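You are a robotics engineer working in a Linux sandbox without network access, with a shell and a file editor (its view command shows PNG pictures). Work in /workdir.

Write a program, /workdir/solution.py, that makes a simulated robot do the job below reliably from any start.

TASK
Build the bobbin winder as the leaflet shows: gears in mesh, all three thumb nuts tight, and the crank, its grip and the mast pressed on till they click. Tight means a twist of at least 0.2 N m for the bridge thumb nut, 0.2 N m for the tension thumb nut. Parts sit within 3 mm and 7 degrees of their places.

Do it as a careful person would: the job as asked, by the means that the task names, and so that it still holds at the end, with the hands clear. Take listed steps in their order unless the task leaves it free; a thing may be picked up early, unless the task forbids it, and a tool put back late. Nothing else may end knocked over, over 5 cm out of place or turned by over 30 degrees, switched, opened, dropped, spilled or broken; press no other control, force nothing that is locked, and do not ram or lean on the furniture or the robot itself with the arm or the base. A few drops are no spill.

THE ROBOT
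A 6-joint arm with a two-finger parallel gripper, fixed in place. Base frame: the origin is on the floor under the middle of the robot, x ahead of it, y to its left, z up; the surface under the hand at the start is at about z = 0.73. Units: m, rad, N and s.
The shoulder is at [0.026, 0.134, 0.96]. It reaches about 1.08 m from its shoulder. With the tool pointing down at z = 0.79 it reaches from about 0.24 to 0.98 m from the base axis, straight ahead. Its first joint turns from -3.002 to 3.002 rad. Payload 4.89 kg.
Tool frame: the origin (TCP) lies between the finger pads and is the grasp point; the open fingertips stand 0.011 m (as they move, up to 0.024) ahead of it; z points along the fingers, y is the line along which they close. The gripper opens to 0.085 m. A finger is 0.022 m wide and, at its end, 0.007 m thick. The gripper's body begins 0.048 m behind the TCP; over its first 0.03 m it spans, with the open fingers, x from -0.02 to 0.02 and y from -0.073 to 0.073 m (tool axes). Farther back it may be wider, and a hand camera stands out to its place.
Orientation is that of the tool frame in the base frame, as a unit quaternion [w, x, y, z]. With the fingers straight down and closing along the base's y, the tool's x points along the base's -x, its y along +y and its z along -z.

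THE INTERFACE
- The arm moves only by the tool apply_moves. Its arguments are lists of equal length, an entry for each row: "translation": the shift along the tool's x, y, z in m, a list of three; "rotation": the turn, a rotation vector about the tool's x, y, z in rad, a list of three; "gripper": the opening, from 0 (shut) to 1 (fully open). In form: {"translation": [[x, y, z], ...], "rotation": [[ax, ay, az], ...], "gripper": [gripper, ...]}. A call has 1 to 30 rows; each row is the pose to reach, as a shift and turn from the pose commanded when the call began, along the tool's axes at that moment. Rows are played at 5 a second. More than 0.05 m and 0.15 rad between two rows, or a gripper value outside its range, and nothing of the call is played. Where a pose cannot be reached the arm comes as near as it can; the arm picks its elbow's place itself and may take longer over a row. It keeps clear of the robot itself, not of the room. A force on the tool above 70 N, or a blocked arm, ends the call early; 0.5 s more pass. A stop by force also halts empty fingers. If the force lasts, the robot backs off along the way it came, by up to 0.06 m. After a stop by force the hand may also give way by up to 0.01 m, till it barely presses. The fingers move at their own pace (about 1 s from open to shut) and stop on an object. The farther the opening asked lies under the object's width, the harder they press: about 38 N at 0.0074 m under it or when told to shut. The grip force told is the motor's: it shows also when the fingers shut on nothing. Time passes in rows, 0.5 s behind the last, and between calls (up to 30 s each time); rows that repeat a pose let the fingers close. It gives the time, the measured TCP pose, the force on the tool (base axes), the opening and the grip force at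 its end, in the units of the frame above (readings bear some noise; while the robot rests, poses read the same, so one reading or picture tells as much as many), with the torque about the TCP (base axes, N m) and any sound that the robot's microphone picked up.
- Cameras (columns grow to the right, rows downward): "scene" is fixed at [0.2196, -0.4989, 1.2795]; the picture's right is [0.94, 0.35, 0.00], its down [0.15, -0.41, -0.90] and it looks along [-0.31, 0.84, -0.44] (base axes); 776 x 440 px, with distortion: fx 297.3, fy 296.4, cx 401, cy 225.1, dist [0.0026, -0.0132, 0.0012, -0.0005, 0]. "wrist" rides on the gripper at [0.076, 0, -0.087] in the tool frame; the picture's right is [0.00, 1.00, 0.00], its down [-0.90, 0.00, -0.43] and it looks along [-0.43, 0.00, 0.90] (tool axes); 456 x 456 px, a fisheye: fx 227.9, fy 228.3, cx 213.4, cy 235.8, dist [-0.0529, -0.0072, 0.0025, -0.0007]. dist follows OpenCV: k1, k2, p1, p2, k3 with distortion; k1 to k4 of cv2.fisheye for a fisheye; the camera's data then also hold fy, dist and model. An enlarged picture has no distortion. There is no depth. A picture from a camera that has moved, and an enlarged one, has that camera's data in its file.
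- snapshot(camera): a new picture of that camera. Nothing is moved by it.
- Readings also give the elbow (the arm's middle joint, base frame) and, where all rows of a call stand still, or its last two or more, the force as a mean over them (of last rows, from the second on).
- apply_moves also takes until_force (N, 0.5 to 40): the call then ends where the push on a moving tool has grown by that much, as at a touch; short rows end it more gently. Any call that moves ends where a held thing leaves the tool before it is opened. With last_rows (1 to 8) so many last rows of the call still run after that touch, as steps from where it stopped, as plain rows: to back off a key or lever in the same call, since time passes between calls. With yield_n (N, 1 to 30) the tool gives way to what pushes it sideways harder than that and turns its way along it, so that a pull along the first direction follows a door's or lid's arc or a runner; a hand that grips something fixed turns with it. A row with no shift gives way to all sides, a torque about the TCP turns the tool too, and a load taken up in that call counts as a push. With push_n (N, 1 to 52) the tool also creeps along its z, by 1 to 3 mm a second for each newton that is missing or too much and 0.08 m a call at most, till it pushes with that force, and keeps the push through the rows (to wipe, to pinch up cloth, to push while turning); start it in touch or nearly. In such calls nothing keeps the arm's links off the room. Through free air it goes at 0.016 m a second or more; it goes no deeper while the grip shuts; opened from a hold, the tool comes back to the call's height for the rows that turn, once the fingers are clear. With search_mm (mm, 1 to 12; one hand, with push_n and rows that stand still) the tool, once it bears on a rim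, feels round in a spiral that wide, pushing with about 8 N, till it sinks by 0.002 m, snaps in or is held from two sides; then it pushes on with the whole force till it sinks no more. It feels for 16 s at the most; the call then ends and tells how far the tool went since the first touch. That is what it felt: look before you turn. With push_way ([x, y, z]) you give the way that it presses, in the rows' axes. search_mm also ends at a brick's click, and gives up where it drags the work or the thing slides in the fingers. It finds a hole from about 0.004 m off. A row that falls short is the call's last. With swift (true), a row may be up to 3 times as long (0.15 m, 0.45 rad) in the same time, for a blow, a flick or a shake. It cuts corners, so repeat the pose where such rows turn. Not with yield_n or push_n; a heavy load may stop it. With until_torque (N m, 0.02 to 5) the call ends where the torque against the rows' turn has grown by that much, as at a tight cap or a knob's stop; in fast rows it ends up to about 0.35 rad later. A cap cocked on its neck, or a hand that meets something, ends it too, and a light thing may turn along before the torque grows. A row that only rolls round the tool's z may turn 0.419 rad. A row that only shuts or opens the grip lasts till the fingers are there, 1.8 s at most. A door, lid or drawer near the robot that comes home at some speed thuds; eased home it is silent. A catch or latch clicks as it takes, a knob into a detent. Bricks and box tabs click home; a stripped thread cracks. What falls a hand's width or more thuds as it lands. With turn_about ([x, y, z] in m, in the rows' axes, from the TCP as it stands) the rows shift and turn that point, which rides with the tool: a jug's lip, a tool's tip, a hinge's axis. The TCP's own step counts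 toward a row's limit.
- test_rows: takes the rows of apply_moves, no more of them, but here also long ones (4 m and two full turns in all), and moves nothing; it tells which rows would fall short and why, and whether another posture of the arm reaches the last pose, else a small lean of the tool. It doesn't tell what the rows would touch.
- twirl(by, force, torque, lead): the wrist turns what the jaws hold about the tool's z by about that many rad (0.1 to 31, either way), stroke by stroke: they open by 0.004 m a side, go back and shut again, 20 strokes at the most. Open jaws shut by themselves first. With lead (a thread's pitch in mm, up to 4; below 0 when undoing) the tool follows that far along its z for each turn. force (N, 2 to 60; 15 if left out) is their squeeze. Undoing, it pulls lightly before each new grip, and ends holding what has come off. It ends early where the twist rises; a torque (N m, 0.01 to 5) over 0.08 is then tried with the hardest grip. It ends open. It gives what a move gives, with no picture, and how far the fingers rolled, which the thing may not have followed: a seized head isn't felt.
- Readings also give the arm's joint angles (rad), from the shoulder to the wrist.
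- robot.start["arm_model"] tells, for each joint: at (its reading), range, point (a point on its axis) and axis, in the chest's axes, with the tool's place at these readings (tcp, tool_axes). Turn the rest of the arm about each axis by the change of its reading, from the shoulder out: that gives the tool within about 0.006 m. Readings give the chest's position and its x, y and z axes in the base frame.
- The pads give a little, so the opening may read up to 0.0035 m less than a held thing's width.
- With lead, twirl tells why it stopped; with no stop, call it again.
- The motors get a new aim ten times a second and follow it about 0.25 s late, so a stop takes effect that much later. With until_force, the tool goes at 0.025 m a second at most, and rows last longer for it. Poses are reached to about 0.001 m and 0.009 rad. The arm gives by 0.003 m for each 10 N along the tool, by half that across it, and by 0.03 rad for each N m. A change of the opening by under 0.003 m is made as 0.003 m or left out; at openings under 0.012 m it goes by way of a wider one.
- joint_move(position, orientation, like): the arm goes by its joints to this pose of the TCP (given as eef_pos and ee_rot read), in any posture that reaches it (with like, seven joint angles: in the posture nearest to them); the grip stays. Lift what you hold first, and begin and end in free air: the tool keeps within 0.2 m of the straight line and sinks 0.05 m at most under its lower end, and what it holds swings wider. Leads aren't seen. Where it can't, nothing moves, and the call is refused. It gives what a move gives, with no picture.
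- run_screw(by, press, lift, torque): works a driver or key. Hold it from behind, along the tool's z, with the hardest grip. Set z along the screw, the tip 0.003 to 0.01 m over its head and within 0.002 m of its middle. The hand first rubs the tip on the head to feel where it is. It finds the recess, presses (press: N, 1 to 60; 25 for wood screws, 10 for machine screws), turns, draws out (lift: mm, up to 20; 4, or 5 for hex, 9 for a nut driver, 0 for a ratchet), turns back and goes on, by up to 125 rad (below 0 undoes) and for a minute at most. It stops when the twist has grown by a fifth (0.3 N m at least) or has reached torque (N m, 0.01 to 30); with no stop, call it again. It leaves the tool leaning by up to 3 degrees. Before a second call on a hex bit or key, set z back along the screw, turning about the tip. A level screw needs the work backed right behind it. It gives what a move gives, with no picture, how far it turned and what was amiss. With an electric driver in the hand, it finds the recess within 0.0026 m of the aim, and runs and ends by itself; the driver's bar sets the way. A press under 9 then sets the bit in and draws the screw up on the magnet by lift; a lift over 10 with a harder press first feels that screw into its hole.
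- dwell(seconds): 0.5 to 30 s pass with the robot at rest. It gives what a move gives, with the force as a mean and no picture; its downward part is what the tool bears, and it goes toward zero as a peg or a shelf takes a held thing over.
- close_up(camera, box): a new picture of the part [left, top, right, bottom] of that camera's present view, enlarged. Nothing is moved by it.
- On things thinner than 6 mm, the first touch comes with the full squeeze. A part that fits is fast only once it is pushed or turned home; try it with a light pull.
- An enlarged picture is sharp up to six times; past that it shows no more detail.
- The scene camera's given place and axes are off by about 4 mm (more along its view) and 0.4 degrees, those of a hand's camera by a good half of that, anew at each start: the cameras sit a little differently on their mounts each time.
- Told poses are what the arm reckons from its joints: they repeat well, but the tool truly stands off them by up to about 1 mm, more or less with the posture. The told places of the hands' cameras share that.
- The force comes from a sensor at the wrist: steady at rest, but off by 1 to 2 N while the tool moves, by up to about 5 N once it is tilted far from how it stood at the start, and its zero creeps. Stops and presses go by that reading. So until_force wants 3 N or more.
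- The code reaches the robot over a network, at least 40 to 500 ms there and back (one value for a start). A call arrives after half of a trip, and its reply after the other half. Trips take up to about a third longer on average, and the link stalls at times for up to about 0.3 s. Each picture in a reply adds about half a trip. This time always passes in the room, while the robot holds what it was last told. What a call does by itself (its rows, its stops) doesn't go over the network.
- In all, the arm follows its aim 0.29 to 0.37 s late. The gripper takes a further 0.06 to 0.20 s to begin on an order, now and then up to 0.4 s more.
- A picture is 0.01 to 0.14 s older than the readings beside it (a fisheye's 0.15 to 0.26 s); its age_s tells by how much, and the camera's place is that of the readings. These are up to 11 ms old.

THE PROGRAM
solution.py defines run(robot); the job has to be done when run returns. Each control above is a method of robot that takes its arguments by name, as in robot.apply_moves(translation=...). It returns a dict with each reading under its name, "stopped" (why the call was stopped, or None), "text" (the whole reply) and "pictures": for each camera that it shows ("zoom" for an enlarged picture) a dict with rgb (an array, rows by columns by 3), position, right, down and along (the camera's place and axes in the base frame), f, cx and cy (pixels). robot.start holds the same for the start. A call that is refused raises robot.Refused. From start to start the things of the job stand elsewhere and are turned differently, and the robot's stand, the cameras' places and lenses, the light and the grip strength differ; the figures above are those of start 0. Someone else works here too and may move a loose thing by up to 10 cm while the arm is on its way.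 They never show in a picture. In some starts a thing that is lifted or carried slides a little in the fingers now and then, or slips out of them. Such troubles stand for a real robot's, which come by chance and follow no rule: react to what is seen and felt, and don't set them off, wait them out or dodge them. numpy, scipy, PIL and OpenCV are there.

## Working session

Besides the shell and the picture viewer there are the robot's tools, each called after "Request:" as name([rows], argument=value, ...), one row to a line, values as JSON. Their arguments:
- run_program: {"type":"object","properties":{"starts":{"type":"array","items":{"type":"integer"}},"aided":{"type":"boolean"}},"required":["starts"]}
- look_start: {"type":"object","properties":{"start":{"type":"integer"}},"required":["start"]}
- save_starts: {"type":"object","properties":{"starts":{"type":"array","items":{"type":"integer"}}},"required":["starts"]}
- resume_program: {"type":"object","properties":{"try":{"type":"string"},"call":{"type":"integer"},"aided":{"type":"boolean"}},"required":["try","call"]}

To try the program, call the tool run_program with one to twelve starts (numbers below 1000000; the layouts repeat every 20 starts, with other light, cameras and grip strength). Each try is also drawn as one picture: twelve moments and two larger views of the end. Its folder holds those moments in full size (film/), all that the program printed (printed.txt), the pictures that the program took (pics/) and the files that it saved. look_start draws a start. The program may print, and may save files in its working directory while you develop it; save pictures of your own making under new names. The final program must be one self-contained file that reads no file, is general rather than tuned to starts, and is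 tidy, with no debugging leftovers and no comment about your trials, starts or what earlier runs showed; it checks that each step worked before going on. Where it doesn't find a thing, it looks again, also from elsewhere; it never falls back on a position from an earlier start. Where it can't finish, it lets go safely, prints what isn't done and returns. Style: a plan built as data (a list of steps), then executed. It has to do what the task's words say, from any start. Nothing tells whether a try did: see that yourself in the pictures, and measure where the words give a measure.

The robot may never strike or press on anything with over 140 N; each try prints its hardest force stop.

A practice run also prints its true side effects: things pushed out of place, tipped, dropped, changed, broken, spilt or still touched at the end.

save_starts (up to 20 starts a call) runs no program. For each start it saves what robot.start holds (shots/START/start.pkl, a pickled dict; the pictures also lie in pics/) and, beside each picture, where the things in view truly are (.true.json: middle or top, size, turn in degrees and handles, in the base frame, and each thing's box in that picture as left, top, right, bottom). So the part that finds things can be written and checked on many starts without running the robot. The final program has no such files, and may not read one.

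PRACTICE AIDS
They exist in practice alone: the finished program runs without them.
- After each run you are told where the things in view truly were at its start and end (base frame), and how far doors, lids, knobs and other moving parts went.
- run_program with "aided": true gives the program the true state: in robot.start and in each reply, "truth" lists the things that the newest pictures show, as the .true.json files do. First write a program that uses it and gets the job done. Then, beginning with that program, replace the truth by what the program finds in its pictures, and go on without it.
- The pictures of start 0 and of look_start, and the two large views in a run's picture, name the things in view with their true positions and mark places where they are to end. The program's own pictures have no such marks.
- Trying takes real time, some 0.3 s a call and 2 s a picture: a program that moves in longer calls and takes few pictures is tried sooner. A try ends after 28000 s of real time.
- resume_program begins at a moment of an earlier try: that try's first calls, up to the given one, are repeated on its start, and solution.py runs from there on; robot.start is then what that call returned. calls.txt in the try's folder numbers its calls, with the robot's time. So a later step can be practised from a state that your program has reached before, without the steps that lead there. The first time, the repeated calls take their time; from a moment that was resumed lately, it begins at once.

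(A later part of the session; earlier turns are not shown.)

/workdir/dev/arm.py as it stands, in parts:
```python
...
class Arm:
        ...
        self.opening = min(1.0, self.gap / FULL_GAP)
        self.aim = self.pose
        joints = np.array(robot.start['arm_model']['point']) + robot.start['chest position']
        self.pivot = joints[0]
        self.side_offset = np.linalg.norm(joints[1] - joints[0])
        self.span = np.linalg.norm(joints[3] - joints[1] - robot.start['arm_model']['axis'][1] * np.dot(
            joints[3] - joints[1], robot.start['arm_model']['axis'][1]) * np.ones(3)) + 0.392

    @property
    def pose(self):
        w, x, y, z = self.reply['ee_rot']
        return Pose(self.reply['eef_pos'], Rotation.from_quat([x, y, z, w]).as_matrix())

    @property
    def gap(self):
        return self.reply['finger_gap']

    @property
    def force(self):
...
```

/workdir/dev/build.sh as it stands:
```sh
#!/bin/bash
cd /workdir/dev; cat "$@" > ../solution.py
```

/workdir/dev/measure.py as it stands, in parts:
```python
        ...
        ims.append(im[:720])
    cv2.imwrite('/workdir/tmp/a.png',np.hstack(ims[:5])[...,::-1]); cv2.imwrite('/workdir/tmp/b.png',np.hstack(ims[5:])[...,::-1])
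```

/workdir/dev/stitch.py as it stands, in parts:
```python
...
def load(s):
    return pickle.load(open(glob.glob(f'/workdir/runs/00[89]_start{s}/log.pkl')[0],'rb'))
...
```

Request:
run_program(starts=[0,9], aided=true)

```text
start 0: the program crashed; ended at 0 s after 0 calls; force stops 0; side effects: none; picture: runs/010_start0/film.png
truly, at the start (base frame, m): winder base middle [0.403, 0.361, 0.765], turned 82.0 degrees; large gear middle [0.733, 0.154, 0.762], turned -16.0 degrees; middle gear middle [0.571, 0.105, 0.748], turned -119.0 degrees; spindle gear middle [0.664, 0.103, 0.755], turned -45.0 degrees; bridge spacer middle [0.531, 0.23, 0.737], turned -24.0 degrees; bridge spacer middle [0.444, 0.146, 0.737], turned -52.0 degrees; gear bridge middle [0.564, 0.186, 0.748], turned 45.0 degrees; bare steel bobbin middle [0.203, 0.564, 0.743], turned -44.0 degrees; tension disc middle [0.153, 0.52, 0.747], turned -46.0 degrees; tension disc middle [0.203, 0.468, 0.747], turned -46.0 degrees; tension felt middle [0.102, 0.571, 0.747], turned -46.0 degrees; tension spring middle [0.082, 0.479, 0.744], turned 119.0 degrees; cone holder middle [0.159, 0.61, 0.753], turned -46.0 degrees; small thread cone middle [0.339, 0.746, 0.769], turned 59.0 degrees; bridge thumb nut middle [0.649, 0.017, 0.744], turned 13.0 degrees; bridge thumb nut middle [0.243, 0.514, 0.744], turned -94.0 degrees
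truly, at the end (base frame, m): winder base middle [0.403, 0.361, 0.765], turned 82.0 degrees; large gear middle [0.733, 0.154, 0.762], turned -16.0 degrees; middle gear middle [0.571, 0.105, 0.748], turned -119.0 degrees; spindle gear middle [0.664, 0.103, 0.755], turned -45.0 degrees; bridge spacer middle [0.531, 0.23, 0.737], turned -24.0 degrees; bridge spacer middle [0.444, 0.146, 0.737], turned -52.0 degrees; gear bridge middle [0.564, 0.186, 0.748], turned 45.0 degrees; bare steel bobbin middle [0.203, 0.564, 0.743], turned -44.0 degrees; tension disc middle [0.153, 0.52, 0.747], turned -46.0 degrees; tension disc middle [0.203, 0.468, 0.747], turned -46.0 degrees; tension felt middle [0.102, 0.571, 0.747], turned -46.0 degrees; tension spring middle [0.082, 0.479, 0.744], turned 119.0 degrees; cone holder middle [0.159, 0.61, 0.753], turned -46.0 degrees; small thread cone middle [0.339, 0.746, 0.769], turned 59.0 degrees; bridge thumb nut middle [0.649, 0.017, 0.744], turned 13.0 degrees; bridge thumb nut middle [0.243, 0.514, 0.744], turned -94.0 degrees
Traceback (most recent call last):
  File "solution.py", line 417, in run
    arm = Arm(robot)
  File "solution.py", line 339, in __init__
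    self.span = np.linalg.norm(joints[3] - joints[1] - robot.start['arm_model']['axis'][1] * np.dot(
                                                       ~~~~~~~~~~~~~~~~~~~~~~~~~~~~~~~~~~~~^~~~~~~~~
TypeError: can't multiply sequence by non-int of type 'numpy.float64'

start 9: the program crashed; ended at 0 s after 0 calls; force stops 0; side effects: none; picture: runs/010_start9/film.png
truly, at the start (base frame, m): winder base middle [0.41, 0.504, 0.765], turned -28.0 degrees; large gear middle [0.714, 0.276, 0.762], turned 0.0 degrees; middle gear middle [0.6, 0.255, 0.748], turned -47.0 degrees; spindle gear middle [0.644, 0.208, 0.755], turned -47.0 degrees; bridge spacer middle [0.548, 0.22, 0.744], turned -47.0 degrees; bridge spacer middle [0.438, 0.219, 0.744], turned 41.0 degrees; gear bridge middle [0.547, 0.295, 0.748], turned 43.0 degrees; bare steel bobbin middle [0.035, 0.631, 0.743], turned 171.0 degrees; tension disc middle [0.125, 0.627, 0.747], turned -45.0 degrees; tension disc middle [0.176, 0.576, 0.747], turned -45.0 degrees; tension felt middle [0.074, 0.678, 0.747], turned -45.0 degrees; tension spring middle [0.181, 0.853, 0.737], turned 166.0 degrees; cone holder middle [0.131, 0.718, 0.753], turned -45.0 degrees; small thread cone middle [0.317, 0.814, 0.769], turned -71.0 degrees; bridge thumb nut middle [0.602, 0.099, 0.744], turned -141.0 degrees; bridge thumb nut middle [0.103, 0.581, 0.744], turned 108.0 degrees
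truly, at the end (base frame, m): winder base middle [0.41, 0.504, 0.765], turned -28.0 degrees; large gear middle [0.714, 0.276, 0.762], turned 0.0 degrees; middle gear middle [0.6, 0.255, 0.748], turned -47.0 degrees; spindle gear middle [0.644, 0.208, 0.755], turned -47.0 degrees; bridge spacer middle [0.548, 0.22, 0.744], turned -47.0 degrees; bridge spacer middle [0.438, 0.219, 0.744], turned 41.0 degrees; gear bridge middle [0.547, 0.295, 0.748], turned 43.0 degrees; bare steel bobbin middle [0.035, 0.631, 0.743], turned 171.0 degrees; tension disc middle [0.125, 0.627, 0.747], turned -45.0 degrees; tension disc middle [0.176, 0.576, 0.747], turned -45.0 degrees; tension felt middle [0.074, 0.678, 0.747], turned -45.0 degrees; tension spring middle [0.181, 0.853, 0.737], turned 166.0 degrees; cone holder middle [0.131, 0.718, 0.753], turned -45.0 degrees; small thread cone middle [0.317, 0.814, 0.769], turned -71.0 degrees; bridge thumb nut middle [0.602, 0.099, 0.744], turned -141.0 degrees; bridge thumb nut middle [0.103, 0.581, 0.744], turned 108.0 degrees
Traceback (most recent call last):
  File "solution.py", line 417, in run
    arm = Arm(robot)
  File "solution.py", line 339, in __init__
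    self.span = np.linalg.norm(joints[3] - joints[1] - robot.start['arm_model']['axis'][1] * np.dot(
                                                       ~~~~~~~~~~~~~~~~~~~~~~~~~~~~~~~~~~~~^~~~~~~~~
TypeError: can't multiply sequence by non-int of type 'numpy.float64'
```

```bash
cd /workdir; python3 - <<'EOF'
s=open('dev/arm.py').read()
a=s.index("        self.span = "); b=s.index("\n    @property\n    def pose")
s=s[:a]+s[b:]
open('dev/arm.py','w').write(s)
EOF
cat > dev/mock.py <<'EOF'
# kinematic stand-in for catching plain programming errors
import pickle, json, sys, runpy, numpy as np, os
from scipy.spatial.transform import Rotation as Rot
class Robot:
    class Refused(Exception): pass
    def __init__(s, k=0):
        s.start = pickle.load(open(f'/workdir/shots/{k}/start.pkl','rb'))
        s.start['truth'] = json.load(open(f'/workdir/shots/{k}/pics/000_scene.true.json'))['things']
        s.p = np.array(s.start['eef_pos']); s.R = np.diag([-1.,1,-1]); s.g = 0.085
    def rep(s):
        q = Rot.from_matrix(s.R).as_quat()
        return dict(s.start, eef_pos=list(s.p), ee_rot=[q[3],*q[:3]], finger_gap=s.g, pictures={})
    def apply_moves(s, translation, rotation, gripper, **k):
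        assert len(translation) <= 30
        t = np.vstack([[0,0,0], translation]); assert np.linalg.norm(np.diff(t,axis=0),axis=1).max() <= 0.05
        r = Rot.from_rotvec(np.vstack([[0,0,0], rotation])); assert (r[:-1].inv()*r[1:]).magnitude().max() <= 0.42
        s.p = s.p + s.R@translation[-1]; s.R = s.R@Rot.from_rotvec(rotation[-1]).as_matrix(); s.g = gripper[-1]*0.085
        return s.rep()
    def dwell(s, **k): return s.rep()
    twirl = dwell
    def close_up(s, camera, box):
        M = s.R@np.array([[0,1,0],[-.903,0,-.431],[-.431,0,.903]]).T
        return dict(pictures=dict(zoom=dict(rgb=np.random.randint(0,255,(456,456,3)).astype('u1'), position=s.p+s.R@[.076,0,-.0875], right=M[:,0], down=M[:,1], along=M[:,2], f=300., cx=228, cy=228)))
os.chdir('/workdir/tmp')
runpy.run_path('/workdir/solution.py')['run'](Robot())
EOF
dev/build.sh vision.py arm.py exp1.py; python3 dev/mock.py | tail -3
```

```text
step 0.0005 [0.14 0.   0.06] [ 0. -2. -0.] [0.0, 0.0, 0.0] 0.0 None
step 0.0002 [0.14 0.   0.07] [ 0. -2. -0.] [0.0, 0.0, 0.0] 0.0 None
step -0.0003 [0.14 0.   0.06] [ 0. -2. -0.] [0.0, 0.0, 0.0] 0.0 None
```

Request:
run_program(starts=[0,9], aided=true)

```text
start 0: the program ran to its end; ended at 44 s after 40 calls; force stops 0; side effects: none; picture: runs/011_start0/film.png
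truly, at the start (base frame, m): winder base middle [0.403, 0.361, 0.765], turned 82.0 degrees; large gear middle [0.733, 0.154, 0.762], turned -16.0 degrees; middle gear middle [0.571, 0.105, 0.748], turned -119.0 degrees; spindle gear middle [0.664, 0.103, 0.755], turned -45.0 degrees; bridge spacer middle [0.531, 0.23, 0.737], turned -24.0 degrees; bridge spacer middle [0.444, 0.146, 0.737], turned -52.0 degrees; gear bridge middle [0.564, 0.186, 0.748], turned 45.0 degrees; bare steel bobbin middle [0.203, 0.564, 0.743], turned -44.0 degrees; tension disc middle [0.153, 0.52, 0.747], turned -46.0 degrees; tension disc middle [0.203, 0.468, 0.747], turned -46.0 degrees; tension felt middle [0.102, 0.571, 0.747], turned -46.0 degrees; tension spring middle [0.082, 0.479, 0.744], turned 119.0 degrees; cone holder middle [0.159, 0.61, 0.753], turned -46.0 degrees; small thread cone middle [0.339, 0.746, 0.769], turned 59.0 degrees; bridge thumb nut middle [0.649, 0.017, 0.744], turned 13.0 degrees; bridge thumb nut middle [0.243, 0.514, 0.744], turned -94.0 degrees
truly, at the end (base frame, m): winder base middle [0.403, 0.361, 0.765], turned 82.0 degrees; large gear middle [0.733, 0.154, 0.762], turned -16.0 degrees; middle gear middle [0.571, 0.105, 0.748], turned -119.0 degrees; spindle gear middle [0.664, 0.103, 0.755], turned -45.0 degrees; bridge spacer middle [0.531, 0.23, 0.737], turned -24.0 degrees; bridge spacer middle [0.444, 0.146, 0.737], turned -52.0 degrees; gear bridge middle [0.564, 0.186, 0.748], turned 45.0 degrees; bare steel bobbin middle [0.203, 0.564, 0.743], turned -44.0 degrees; tension disc middle [0.153, 0.52, 0.747], turned -46.0 degrees; tension disc middle [0.203, 0.468, 0.747], turned -46.0 degrees; tension felt middle [0.102, 0.571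, 0.747], turned -46.0 degrees; tension spring middle [0.082, 0.479, 0.744], turned 119.0 degrees; cone holder middle [0.159, 0.61, 0.753], turned -46.0 degrees; small thread cone middle [0.339, 0.746, 0.769], turned 59.0 degrees; bridge thumb nut middle [0.649, 0.017, 0.744], turned 13.0 degrees; bridge thumb nut middle [0.243, 0.514, 0.744], turned -94.0 degrees
move [ 0.4  0.6 -0.1] [-4.38  0.88  0.18] [0.5, -0.2, 0.0] 2.0 None
  rest [0.3 0.3 0.1] [-3.86 -1.05  0.18] [0.2, -0.3, 0.0] 3.1 None
  dwell [0.3 0.3 0. ] [-3.86 -1.05  0.18] [0.2, -0.5, 0.0] 4.8 None
move [ 0.46  0.72 -0.2 ] [-4.38  0.88  0.18] [0.1, -0.5, 0.5] 6.9 None
  rest [ 0.16  0.52 -0.1 ] [-3.86 -1.05  0.18] [-0.1, -0.2, 0.5] 8.1 None
  dwell [ 0.16  0.52 -0.1 ] [-3.86 -1.05  0.18] [0.0, -0.3, 0.3] 9.8 None
move [0.36 0.48 0.2 ] [0.   0.   3.63] [0.8, -0.5, -0.2] 13.5 None
  rest [0.56 0.38 0.1 ] [0.   0.   2.11] [0.4, -0.6, -0.3] 14.6 None
  dwell [0.56 0.38 0.1 ] [0.   0.   2.11] [0.2, -0.4, -0.3] 16.3 None
move [ 0.43 -0.1  -0.1 ] [ 2.41  3.77 -4.9 ] [0.0, 0.0, 0.1] 19.9 None
  rest [ 0.53 -0.1  -0.1 ] [ 2.41  3.77 -6.89] [0.4, -0.1, 0.7] 21.1 None
  dwell [ 0.53 -0.1  -0.1 ] [ 2.41  3.77 -6.89] [0.3, -0.2, 0.3] 22.8 None
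move [0.18 0.53 0.5 ] [3.2  3.12 1.8 ] [-0.5, 0.1, 0.2] 29.9 None
  rest [0.08 0.53 0.5 ] [3.2  3.12 3.69] [-0.1, 0.1, 0.2] 31.1 None
  dwell [0.08 0.53 0.5 ] [3.2  3.12 3.69] [-0.2, 0.3, 0.4] 32.8 None
move [-0.4  0.1  0.4] [-1.61 -1.19  0.96] [0.9, 0.0, 0.0] 36.5 None
  rest [-0.3  0.1  0.2] [-1.61 -1.19  2.57] [0.8, -0.1, -0.2] 37.6 None
  dwell [-0.3  0.1  0.3] [-1.61 -1.19  2.57] [0.8, -0.1, 0.1] 39.5 None
step 0.002 [ 0.  -0.2  0.2] [-1.61 -1.19  2.57] [0.4, -0.1, -0.2] 41.1 None
step 0.0005 [0.7 0.1 0.1] [-1.61 -1.19  2.57] [0.2, -0.1, -0.2] 42.1 None
step 0.0002 [0.5 0.1 0.2] [-1.61 -1.19  2.57] [0.1, 0.0, -0.1] 43.1 None
step -0.0003 [0.8 0.1 0.2] [-1.61 -1.19  2.57] [0.2, 0.2, -0.3] 44.1 None

start 9: the program ran to its end; ended at 41 s after 40 calls; force stops 0; side effects: none; picture: runs/011_start9/film.png
truly, at the start (base frame, m): winder base middle [0.41, 0.504, 0.765], turned -28.0 degrees; large gear middle [0.714, 0.276, 0.762], turned 0.0 degrees; middle gear middle [0.6, 0.255, 0.748], turned -47.0 degrees; spindle gear middle [0.644, 0.208, 0.755], turned -47.0 degrees; bridge spacer middle [0.548, 0.22, 0.744], turned -47.0 degrees; bridge spacer middle [0.438, 0.219, 0.744], turned 41.0 degrees; gear bridge middle [0.547, 0.295, 0.748], turned 43.0 degrees; bare steel bobbin middle [0.035, 0.631, 0.743], turned 171.0 degrees; tension disc middle [0.125, 0.627, 0.747], turned -45.0 degrees; tension disc middle [0.176, 0.576, 0.747], turned -45.0 degrees; tension felt middle [0.074, 0.678, 0.747], turned -45.0 degrees; tension spring middle [0.181, 0.853, 0.737], turned 166.0 degrees; cone holder middle [0.131, 0.718, 0.753], turned -45.0 degrees; small thread cone middle [0.317, 0.814, 0.769], turned -71.0 degrees; bridge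 thumb nut middle [0.602, 0.099, 0.744], turned -141.0 degrees; bridge thumb nut middle [0.103, 0.581, 0.744], turned 108.0 degrees
truly, at the end (base frame, m): winder base middle [0.41, 0.504, 0.765], turned -28.0 degrees; large gear middle [0.714, 0.276, 0.762], turned 0.0 degrees; middle gear middle [0.6, 0.255, 0.748], turned -47.0 degrees; spindle gear middle [0.644, 0.208, 0.755], turned -47.0 degrees; bridge spacer middle [0.548, 0.22, 0.744], turned -47.0 degrees; bridge spacer middle [0.438, 0.219, 0.744], turned 41.0 degrees; gear bridge middle [0.547, 0.295, 0.748], turned 43.0 degrees; bare steel bobbin middle [0.035, 0.631, 0.743], turned 171.0 degrees; tension disc middle [0.125, 0.627, 0.747], turned -45.0 degrees; tension disc middle [0.176, 0.576, 0.747], turned -45.0 degrees; tension felt middle [0.074, 0.678, 0.747], turned -45.0 degrees; tension spring middle [0.181, 0.853, 0.737], turned 166.0 degrees; cone holder middle [0.131, 0.718, 0.753], turned -45.0 degrees; small thread cone middle [0.317, 0.814, 0.769], turned -71.0 degrees; bridge thumb nut middle [0.602, 0.099, 0.744], turned -141.0 degrees; bridge thumb nut middle [0.103, 0.581, 0.744], turned 108.0 degrees
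move [ 0.4 -0.3  0. ] [-0.72  1.86  1.07] [-0.8, -0.2, -0.5] 3.0 None
  rest [ 0.  -0.3  0.2] [-0.72  1.86  1.07] [-0.9, -0.3, -0.5] 4.1 None
  dwell [ 0.  -0.2  0.1] [-0.72  1.86  1.07] [-0.6, -0.5, -0.5] 5.7 None
move [-0.21  0.19 -0.2 ] [-3.31  3.01  1.07] [-0.3, -0.3, 0.5] 7.3 None
  rest [-0.31  0.09  0.  ] [-0.72  1.86  1.07] [-0.5, -0.6, 0.5] 8.4 None
  dwell [-0.31  0.09  0.  ] [-3.31  3.01  1.07] [-0.3, -0.5, 0.4] 10.0 None
move [-0.35  0.19 -0.6 ] [-3.29  2.26  1.68] [0.6, 0.2, 0.0] 13.3 None
  rest [-0.45  0.29 -0.3 ] [-1.65  1.13  0.55] [0.5, 0.1, 0.0] 14.4 None
  dwell [-0.45  0.29 -0.4 ] [-1.65  1.13  0.55] [0.5, 0.0, -0.2] 16.0 None
move [-0.   -0.33 -0.1 ] [-2.   2.  -1.7] [0.4, 0.1, 0.6] 19.2 None
  rest [-0.1  -0.23 -0.1 ] [-2.   2.  -1.7] [0.0, 0.1, 0.3] 20.4 None
  dwell [-0.1  -0.23 -0.1 ] [-2.   2.  -1.7] [0.3, 0.3, 0.4] 21.9 None
move [-0.55 -0.11 -0.3 ] [ 0.    0.   -1.54] [-0.8, 0.1, 0.3] 28.6 None
  rest [-0.55 -0.01 -0.2 ] [ 0.    0.   -1.54] [-0.7, -0.2, 0.2] 29.7 None
  dwell [-0.55 -0.01 -0.3 ] [ 0.    0.   -1.54] [-0.6, -0.2, 0.0] 31.2 None
move [ 0.  -0.1 -0.1] [-2.96 -2.7   1.32] [-0.2, -0.1, -0.3] 34.5 None
  rest [ 0.  -0.1 -0.1] [-2.96 -2.7   1.32] [0.2, -0.4, -0.3] 35.6 None
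  dwell [ 0.  -0.1 -0.1] [-2.96 -2.7   1.32] [0.0, -0.1, -0.2] 37.2 None
step 0.002 [-0.5  0.2 -0.5] [-2.96 -2.7   1.32] [-0.2, -0.1, -0.1] 38.5 None
step 0.0005 [ 0.  -0.4 -0.4] [-2.96 -2.7   1.32] [-0.5, 0.0, -0.1] 39.4 None
step 0.0002 [-0.2 -0.3 -0.4] [-2.96 -2.7   1.32] [-0.5, 0.0, -0.1] 40.3 None
step -0.0003 [ 0.1 -0.4 -0.4] [-2.96 -2.7   1.32] [-0.4, 0.1, -0.1] 41.3 None
```

```bash
cd /workdir; ls; ls dev runs; cat dev/vision.py
```

```text
dev
pics
runs
shots
solution.py
start0
tmp
dev:
arm.py
build.sh
exp1.py
explib.py
measure.py
mock.py
stitch.py
vision.py

runs:
002_start1
003_start0
004_start0
005_start0
006_start0
007_start0
007_start1
008_start0
008_start1
008_start2
008_start3
008_start4
008_start5
008_start6
008_start7
008_start8
008_start9
009_start10
009_start11
009_start12
009_start13
009_start14
009_start15
009_start16
009_start17
009_start18
009_start19
010_start0
010_start9
011_start0
011_start9
import numpy as np
import cv2
from scipy.spatial.transform import Rotation

MM = 0.001
EX, EY, EZ = np.eye(3)


# ----------------------------------------------------------------------------- geometry

def unit(v):
    v = np.asarray(v, float)
    return v / np.maximum(np.linalg.norm(v, axis=-1, keepdims=True), 1e-12)


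def turn(vector):
    return Rotation.from_rotvec(vector).as_matrix()


def turn_vector(matrix):
    return Rotation.from_matrix(matrix).as_rotvec()


def wrap(angle, period=2 * np.pi):
    return (angle + period / 2) % period - period / 2


def heading(angle):
    return np.array([np.cos(angle), np.sin(angle), 0.0])


def bearing(v):
    return float(np.arctan2(v[1], v[0]))


def swing(a, b):
    """The smallest turn that takes direction a to direction b."""
    axis = np.cross(a, b)
    return turn(unit(axis) * np.arctan2(np.linalg.norm(axis), np.dot(a, b)))


class Pose:
    """A rigid frame: origin p and axes R (columns)."""

    def __init__(self, p=(0, 0, 0), R=None):
        self.p = np.array(p, float)
        self.R = np.eye(3) if R is None else np.array(R, float)

    def __matmul__(self, other):
        return Pose(self.p + self.R @ other.p, self.R @ other.R)

    def inverse(self):
        return Pose(-self.R.T @ self.p, self.R.T)

    def at(self, points):
        return np.asarray(points, float) @ self.R.T + self.p

    def local(self, points):
        return (np.asarray(points, float) - self.p) @ self.R

    def shifted(self, by):
        return Pose(self.p + by, self.R)

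    @property
    def axis(self):
        return self.R[:, 2]

    @property
    def yaw(self):
        return bearing(self.R[:, 0])

    @property
    def tilt(self):
        return float(np.arccos(np.clip(self.R[2, 2], -1, 1)))


def upright(p, yaw=0.0):
    return Pose(p, turn(EZ * yaw))


# ----------------------------------------------------------------------------- pictures

def told_pose(picture):
    axes = np.column_stack([picture['right'], picture['down'], picture['along']])
    return Pose(picture['position'], Rotation.from_matrix(axes).as_matrix())


def to_pixels(lens, points):
    """Pixels of points given in the camera's frame."""
    x, y, z = points[..., 0], points[..., 1], points[..., 2]
    if lens.get('model') == 'fisheye':
        r = np.maximum(np.hypot(x, y), 1e-9)
        a = np.arctan2(r, z)
        k = lens['dist']
        scale = a * (1 + a ** 2 * (k[0] + a ** 2 * (k[1] + a ** 2 * (k[2] + a ** 2 * k[3])))) / r
        scale = np.where(a < 1.3, scale, 1e3)
    else:
        scale = 1 / np.maximum(z, 1e-6)
    return np.stack([lens['cx'] + lens['f'] * x * scale,
                     lens['cy'] + lens.get('fy', lens['f']) * y * scale], -1)


class View:
    """A picture and the place of its camera."""

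    def __init__(self, picture, pose):
        self.lens = {k: v for k, v in picture.items() if k != 'rgb'}
        self.pose = pose
        self.image = cv2.GaussianBlur(picture['rgb'].astype(np.float32), (0, 0), 0.8)
        self.size = np.array(self.image.shape[1::-1])

    def pixels(self, points):
        return to_pixels(self.lens, self.pose.local(points))

    def margin(self, pixels):
        return np.minimum(pixels, self.size - 1 - pixels).min(-1)

    def sample(self, pixels):
        flat = pixels.reshape(-1, pixels.shape[-2], 2).astype(np.float32)
        out = cv2.remap(self.image, flat, None, cv2.INTER_LINEAR, borderMode=cv2.BORDER_REPLICATE)
        return out.reshape(pixels.shape[:-1] + (3,))

    def colours(self, points):
        return self.sample(self.pixels(points))


# ----------------------------------------------------------------------------- shapes

def circle(radius, z, centre=(0, 0), count=None):
    """Points and tangents of a level circle; sizes in mm, result in m."""
    count = count or int(np.clip(radius * 6, 24, 90))
    a = np.arange(count) * 2 * np.pi / count
    points = np.c_[centre[0] + radius * np.cos(a), centre[1] + radius * np.sin(a), np.full(count, z)]
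    return points * MM, np.c_[-np.sin(a), np.cos(a), 0 * a]


def segment(a, b, step=1.5):
    a, b = np.array(a, float), np.array(b, float)
    count = max(2, int(np.linalg.norm(b - a) / step))
    s = (np.arange(count) + 0.5) / count
    return (a + np.outer(s, b - a)) * MM, np.tile(unit(b - a), (count, 1))


def rectangle(x0, x1, half_width, z, step=1.5):
    corners = [(x0, -half_width, z), (x1, -half_width, z), (x1, half_width, z), (x0, half_width, z)]
    return [segment(corners[i], corners[(i + 1) % 4], step) for i in range(4)]


class Shape:
    """The edges that a thing shows, and the solids that hide some of them (sizes in mm).

    edges: (points, tangents) pairs; cones: (x, y, r0, z0, r1, z1) whose outlines show and which
    hide what lies behind them; drums: the same without an outline; blocks: (low, high) corners.
    """

    def __init__(self, edges, cones=(), drums=(), blocks=()):
        self.points = np.vstack([e[0] for e in edges])
        self.tangents = np.vstack([e[1] for e in edges])
        self.cones = np.array(cones, float).reshape(-1, 6) * MM
        self.solids = np.vstack([self.cones, np.array(drums, float).reshape(-1, 6) * MM])
        self.blocks = np.array(blocks, float).reshape(-1, 2, 3) * MM

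    def outline(self, eye):
        """The edge points, with tangents, that an eye at this place (shape's frame) sees."""
        points, tangents = [self.points], [self.tangents]
        for x, y, r0, z0, r1, z1 in self.cones:
            off = eye[:2] - (x, y)
            ratio = (r0 + (r1 - r0) * (eye[2] - z0) / (z1 - z0)) / max(np.hypot(*off), 1e-9)
            for side in (-1, 1) if abs(ratio) < 0.9 else ():
                way = heading(bearing(off) + side * np.arccos(ratio))
                line = segment((way * r0 + (x, y, z0)) / MM, (way * r1 + (x, y, z1)) / MM)
                points.append(line[0])
                tangents.append(line[1])
        points, tangents = np.vstack(points), np.vstack(tangents)
        seen = ~self.hides(points, eye)
        return points[seen], tangents[seen]

    def hides(self, points, eye, inset=0.25 * MM):
        """Whether the solids lie between these points and the eye."""
        rays = eye - points
        rays = np.where(np.abs(rays) < 1e-9, 1e-9, rays)
        hidden = np.zeros(len(points), bool)
        for x, y, r0, z0, r1, z1 in self.solids:
            ends = np.sort((np.array([z0 + inset, z1 - inset]) - points[:, 2:]) / rays[:, 2:], 1).clip(0, 1)
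            off = points[:, :2] - (x, y)
            near = -(off * rays[:, :2]).sum(1) / (rays[:, :2] ** 2).sum(1)
            for t in (ends[:, 0], ends[:, 1], np.clip(near, ends[:, 0], ends[:, 1])):
                radius = r0 + (r1 - r0) * (points[:, 2] + t * rays[:, 2] - z0) / (z1 - z0)
                inside = np.hypot(*(off + t[:, None] * rays[:, :2]).T) < radius - inset
                hidden |= inside & (ends[:, 1] > ends[:, 0])
        for low, high in self.blocks:
            a, b = (low + inset - points) / rays, (high - inset - points) / rays
            hidden |= np.minimum(a, b).max(1).clip(0, 1) < np.maximum(a, b).min(1).clip(0, 1)
        return hidden


# ----------------------------------------------------------------------------- fitting shapes to pictures

EDGE_CONTRAST = 3.0     # grey levels per pixel at which an edge counts half


class Trace:
    """A shape's visible edge points in one view, with their normals in the picture."""

    def __init__(self, view, shape, pose, screens=()):
        local, tangents = shape.outline(pose.local(view.pose.p))
        world = pose.at(local)
        pixels = view.pixels(world)
        along = view.pixels(world + 0.1 * MM * tangents @ pose.R.T) - pixels
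        depth = view.pose.local(world)[:, 2]
        keep = (view.margin(pixels) > 3) & (np.linalg.norm(along, axis=1) > 0.03 * MM * view.lens['f'] / depth)
        for solid, where in screens:
            keep &= ~solid.hides(where.local(world), where.local(view.pose.p))
        self.view, self.local, self.pixels = view, local[keep], pixels[keep]
        self.along = unit(along[keep])
        self.normal = self.along[:, ::-1] * (1, -1)
        self.scale = view.lens['f'] / np.mean(depth)

    def match(self, reach):
        """Finds the picture's edge next to each point; gives its offset (m) and strength."""
        half = int(max(3, np.ceil(reach * self.scale))) + 2
        steps = np.arange(-half, half + 1.0)
        strip = self.pixels[:, None] + steps[None, :, None] * self.normal[:, None]
        colours = sum(self.view.sample(strip + s * self.along[:, None]) for s in (-1.5, 0, 1.5)) / 3
        slope = np.linalg.norm(colours[:, 2:] - colours[:, :-2], axis=2) / (2 * np.sqrt(3))
        left, mid, right = slope[:, :-2], slope[:, 1:-1], slope[:, 2:]
        merit = np.sqrt(mid) * ((mid >= left) & (mid > right)) * np.exp(-(steps[2:-2] / (half - 1)) ** 2)
        rows, best = np.arange(len(merit)), merit.argmax(1)
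        left, mid, right = left[rows, best], mid[rows, best], right[rows, best]
        offset = steps[2:-2][best] + np.clip(0.5 * (right - left) / np.maximum(2 * mid - left - right, 1e-6), -1, 1)
        self.found = self.pixels + offset[:, None] * self.normal
        self.strength = (merit[rows, best] > 0) * mid ** 2 / (mid ** 2 + EDGE_CONTRAST ** 2)
        return offset / self.scale, self.strength

    def linearise(self, pose):
        """Residuals (m), the points, and each residual's gradient by its point's place."""
        world = pose.at(self.local)
        pixels = self.view.pixels(world)
        residual = ((self.found - pixels) * self.normal).sum(1) / self.scale
        moved = self.view.pixels(world[:, None] + 1e-5 * np.eye(3)) - pixels[:, None]
        return residual, world, (moved * self.normal[:, None]).sum(2) / (1e-5 * self.scale)


def robust_weight(residual, width):
    return np.clip(1 - (residual / width) ** 2, 0, None) ** 2


def support(shape, pose, views, screens=(), within=0.3 * MM):
    """The share of the shape's visible edges that the pictures bear out."""
    total = count = 0
    for view in views:
        trace = Trace(view, shape, pose, screens)
        if len(trace.local):
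            width = max(within, 1.2 / trace.scale)
            offset, strength = trace.match(2 * width)
            total += (strength * robust_weight(offset, 2 * width)).sum()
            count += len(offset)
    return total / max(count, 20)


def slide_search(shape, pose, view, ways, span, screens=()):
    """Shifts a shape within span along two directions to where its edges best meet the picture's."""
    trace = Trace(view, shape, pose, screens)
    if len(trace.local) < 10:
        return pose
    shrink = max(1.0, 0.35 * MM * trace.scale)
    image = cv2.GaussianBlur(view.image, (0, 0), 0.6 * shrink)
    gx, gy = (cv2.Sobel(image, -1, *d) * (shrink / 8) for d in ((1, 0), (0, 1)))
    xx, yy, xy = (gx * gx).mean(2), (gy * gy).mean(2), (gx * gy).mean(2)
    field = np.dstack([xx - yy, 2 * xy]) / (xx + yy + (1.5 * EDGE_CONTRAST) ** 2)[..., None]
    step = max(shrink / trace.scale, span / 45)
    ticks = np.arange(-span, span + step / 2, step)
    shifts = (ticks[:, None, None] * ways[0] + ticks[None, :, None] * ways[1]).reshape(-1, 3)
    every = max(1, len(trace.local) // 150)
    world, n = pose.at(trace.local[::every]), trace.normal[::every]
    pixels = view.pixels(world[None] + shifts[:, None]).astype(np.float32)
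    seen = cv2.remap(field, pixels, None, cv2.INTER_LINEAR)
    score = (seen[..., 0] * (n[:, 0] ** 2 - n[:, 1] ** 2) + seen[..., 1] * 2 * n[:, 0] * n[:, 1]).mean(1)
    return pose.shifted(shifts[score.argmax()])


def refine(shape, pose, views, slack, screens=(), reaches=(1.5, 1.0, 0.6, 0.4)):
    """Fits a shape's pose to the pictures' edges.

    slack: how far the pose may be off, as three shifts (m) and three turns (rad) about the
    axes of the frame that the views are given in.
    """
    start, stiffness = pose, (0.3 * MM / np.maximum(slack, 1e-7)) ** 2
    for reach in reaches:
        traces = [t for t in (Trace(v, shape, pose, screens) for v in views) if len(t.local)]
        for trace in traces:
            trace.match(reach * MM)
        for _ in range(4):
            normal = np.diag(stiffness)
            pull = -stiffness * np.r_[pose.p - start.p, turn_vector(pose.R @ start.R.T)]
            for trace in traces:
                residual, world, gradient = trace.linearise(pose)
                rows = np.c_[gradient, np.cross(world - pose.p, gradient)]
                weight = trace.strength * robust_weight(residual, max(reach * MM, 2 / trace.scale))
                normal += rows.T @ (rows * weight[:, None])
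                pull += rows.T @ (weight * residual)
            step = np.linalg.solve(normal, pull)
            pose = Pose(pose.p + step[:3], turn(step[3:]) @ pose.R)
    return pose
```

```bash
cd /workdir; cat dev/arm.py; cat dev/exp1.py; cat dev/build.sh; cat dev/mock.py
```

```text
# ----------------------------------------------------------------------------- the arm

STRAIGHT_DOWN = np.diag([-1.0, 1.0, -1.0])
CAMERA_MOUNT = Pose([0.076, 0, -0.0875], turn(EY * np.radians(-25.5)) @ np.array([[0, -1, 0], [1, 0, 0], [0, 0, 1.0]]))
FULL_GAP = 0.085
ROW_SHIFT, ROW_TURN, ROWS = 0.045, 0.14, 30


def hand_axes(yaw, lean=(0, 0, 0)):
    """Tool axes: fingers down and the camera behind them as seen along yaw, then leant by a turn vector."""
    return turn(np.array(lean, float)) @ turn(EZ * yaw) @ STRAIGHT_DOWN


def yaw_and_lean(axes):
    lean = swing(-EZ, axes[:, 2])
    return bearing(-(lean.T @ axes)[:, 0]), turn_vector(lean)


class Arm:
    """Moves in the base frame, and pictures from the hand camera."""

    def __init__(self, robot):
        self.robot = robot
        self.reply = robot.start
        self.lens = {k: v for k, v in robot.start['pictures']['wrist'].items() if k != 'rgb'}
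        self.frame_size = np.array(robot.start['pictures']['wrist']['rgb'].shape[1::-1])
        self.mount_error = Pose()
        self.opening = min(1.0, self.gap / FULL_GAP)
        self.aim = self.pose
        joints = np.array(robot.start['arm_model']['point']) + robot.start['chest position']
        self.pivot = joints[0]
        self.side_offset = np.linalg.norm(joints[1] - joints[0])

    @property
    def pose(self):
        w, x, y, z = self.reply['ee_rot']
        return Pose(self.reply['eef_pos'], Rotation.from_quat([x, y, z, w]).as_matrix())

    @property
    def gap(self):
        return self.reply['finger_gap']

    @property
    def force(self):
        return np.array(self.reply.get('mean force', self.reply['ft_force']), float)

    @property
    def mount(self):
        return CAMERA_MOUNT @ self.mount_error

    def azimuth(self, p):
        """The first joint's angle with the wrist over this point."""
        off = (p - self.pivot)[:2]
        return bearing(off) - np.arcsin(min(1.0, self.side_offset / np.linalg.norm(off)))

    def wrist_roll(self, pose):
        return wrap(yaw_and_lean(pose.R)[0] - self.azimuth(pose.p))

    def play(self, poses, openings=None, **options):
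        """Plays rows given as poses in the base frame."""
        openings = [self.opening] * len(poses) if openings is None else openings
        for i in range(0, len(poses), ROWS):
            steps = [self.aim.inverse() @ pose for pose in poses[i:i + ROWS]]
            self.reply = self.robot.apply_moves(
                translation=[s.p.tolist() for s in steps], rotation=[turn_vector(s.R).tolist() for s in steps],
                gripper=[float(g) for g in openings[i:i + ROWS]], **options)
            self.opening = openings[i + len(steps) - 1]
            self.aim = self.pose if self.reply['stopped'] else poses[i + len(steps) - 1]
            if self.reply['stopped']:
                break
        return self.reply['stopped']

    def path(self, start, goal, speed=1.0):
        """Eased rows from start to goal; the wrist rolls the way that its joint allows."""
        (yaw0, lean0), (_, lean1) = yaw_and_lean(start.R), yaw_and_lean(goal.R)
        roll = (self.wrist_roll(goal) - self.wrist_roll(start)) + wrap(self.azimuth(goal.p) - self.azimuth(start.p))
        length = max(np.linalg.norm(goal.p - start.p) / ROW_SHIFT,
                     (abs(roll) + np.linalg.norm(lean1 - lean0)) / ROW_TURN) / speed
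        count = int(np.ceil(length + min(length * 0.6, 2.0) + 1e-6))
        pace = np.minimum(np.minimum(np.arange(count), np.arange(count)[::-1]) * 0.35 + 0.35, 1.0)
        while length / pace.sum() * pace.max() > 1.0:
            pace = np.insert(pace, len(pace) // 2, pace.max())
        return [Pose(start.p + s * (goal.p - start.p), hand_axes(yaw0 + s * roll, lean0 + s * (lean1 - lean0)))
                for s in np.cumsum(pace) / pace.sum()]

    def move(self, *goals, speed=1.0, gap=None, rest=0, **options):
        rows, start = [], self.aim
        for goal in goals:
            rows += self.path(start, goal, speed)
            start = goal
        rows += [start] * rest
        return self.play(rows, None if gap is None else [gap / FULL_GAP] * len(rows), **options)

    def look(self, centre, radius):
        """An enlarged picture of the ball round a point."""
        camera = self.pose @ self.mount
        middle = camera.local(centre)
        across = unit(np.cross(middle, EY))
        ring = [middle + radius * (np.cos(a) * across + np.sin(a) * unit(np.cross(middle, across)))
                for a in np.arange(8) * np.pi / 4]
        pixels = to_pixels(self.lens, np.array(ring))
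        low, high = np.clip(pixels.min(0), 0, self.frame_size - 20), np.clip(pixels.max(0), 20, self.frame_size)
        picture = self.robot.close_up(camera='wrist', box=[float(v) for v in (*low, *high)])['pictures']['zoom']
        return View(picture, told_pose(picture) @ self.mount_error)

import pickle
def run(robot):
    np.set_printoptions(precision=2, suppress=True)
    arm = Arm(robot)
    T = {t['name']: t for t in robot.start['truth']}
    b = T['winder base']; B = upright([b['centre'][0], b['centre'][1], 0.745], np.radians(b['yaw']))
    log = []
    raw = robot.close_up
    def err(tag):
        print(tag, (arm.pose.p-arm.aim.p)/MM, turn_vector(arm.pose.R@arm.aim.R.T)*1000, arm.reply['ft_force'], arm.reply['clock'], arm.reply['stopped'])
    def shots(tag, pts):
        for c, r in pts:
            cam = arm.pose @ arm.mount
            if to_pixels(arm.lens, cam.local(c))[1] < 30: continue
            v = arm.look(c, r)
            log.append((tag, arm.reply['eef_pos'], arm.reply['ee_rot'], arm.reply['joint angles'], dict(v.lens, rgb=v.image.clip(0,255).round().astype('u1'))))
    c = B.at([0.0, 0, 0])
    az = arm.azimuth(c)
    spots = [(B.at([x, y, 0.02]), r) for x, y, r in ((0.1, 0, 0.055), (0, 0, 0.055), (-0.085, 0, 0.075))]
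    for i, (dy, h, back) in enumerate([(0, 0.93, 0.0), (0, 0.88, 0.05), (1.2, 0.93, 0.03), (2.4, 0.9, 0.03), (-1.2, 0.9, 0.03), (-2.4, 0.93, 0.0)]):
        R = hand_axes(az+dy)
        goal = Pose([c[0], c[1], h], R).shifted(-R[:, 0]*back)
        arm.move(goal); err('move')
        arm.play([goal]*2); err('  rest')
        arm.reply = robot.dwell(seconds=1.0); err('  dwell')
        shots(i, spots)
    # small steps
    for d in (0.002, 0.0005, 0.0002, -0.0003):
        arm.move(arm.aim.shifted(EX*d)); err(f'step {d}')
    pickle.dump((log, robot.start['truth']), open('log.pkl', 'wb'))
#!/bin/bash
cd /workdir/dev; cat "$@" > ../solution.py
# kinematic stand-in for catching plain programming errors
import pickle, json, sys, runpy, numpy as np, os
from scipy.spatial.transform import Rotation as Rot
class Robot:
    class Refused(Exception): pass
    def __init__(s, k=0):
        s.start = pickle.load(open(f'/workdir/shots/{k}/start.pkl','rb'))
        s.start['truth'] = json.load(open(f'/workdir/shots/{k}/pics/000_scene.true.json'))['things']
        s.p = np.array(s.start['eef_pos']); s.R = np.diag([-1.,1,-1]); s.g = 0.085
    def rep(s):
        q = Rot.from_matrix(s.R).as_quat()
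        return dict(s.start, eef_pos=list(s.p), ee_rot=[q[3],*q[:3]], finger_gap=s.g, pictures={})
    def apply_moves(s, translation, rotation, gripper, **k):
        assert len(translation) <= 30
        t = np.vstack([[0,0,0], translation]); assert np.linalg.norm(np.diff(t,axis=0),axis=1).max() <= 0.05
        r = Rot.from_rotvec(np.vstack([[0,0,0], rotation])); assert (r[:-1].inv()*r[1:]).magnitude().max() <= 0.42
        s.p = s.p + s.R@translation[-1]; s.R = s.R@Rot.from_rotvec(rotation[-1]).as_matrix(); s.g = gripper[-1]*0.085
        return s.rep()
    def dwell(s, **k): return s.rep()
    twirl = dwell
    def close_up(s, camera, box):
        M = s.R@np.array([[0,1,0],[-.903,0,-.431],[-.431,0,.903]]).T
        return dict(pictures=dict(zoom=dict(rgb=np.random.randint(0,255,(456,456,3)).astype('u1'), position=s.p+s.R@[.076,0,-.0875], right=M[:,0], down=M[:,1], along=M[:,2], f=300., cx=228, cy=228)))
os.chdir('/workdir/tmp')
runpy.run_path('/workdir/solution.py')['run'](Robot())
```

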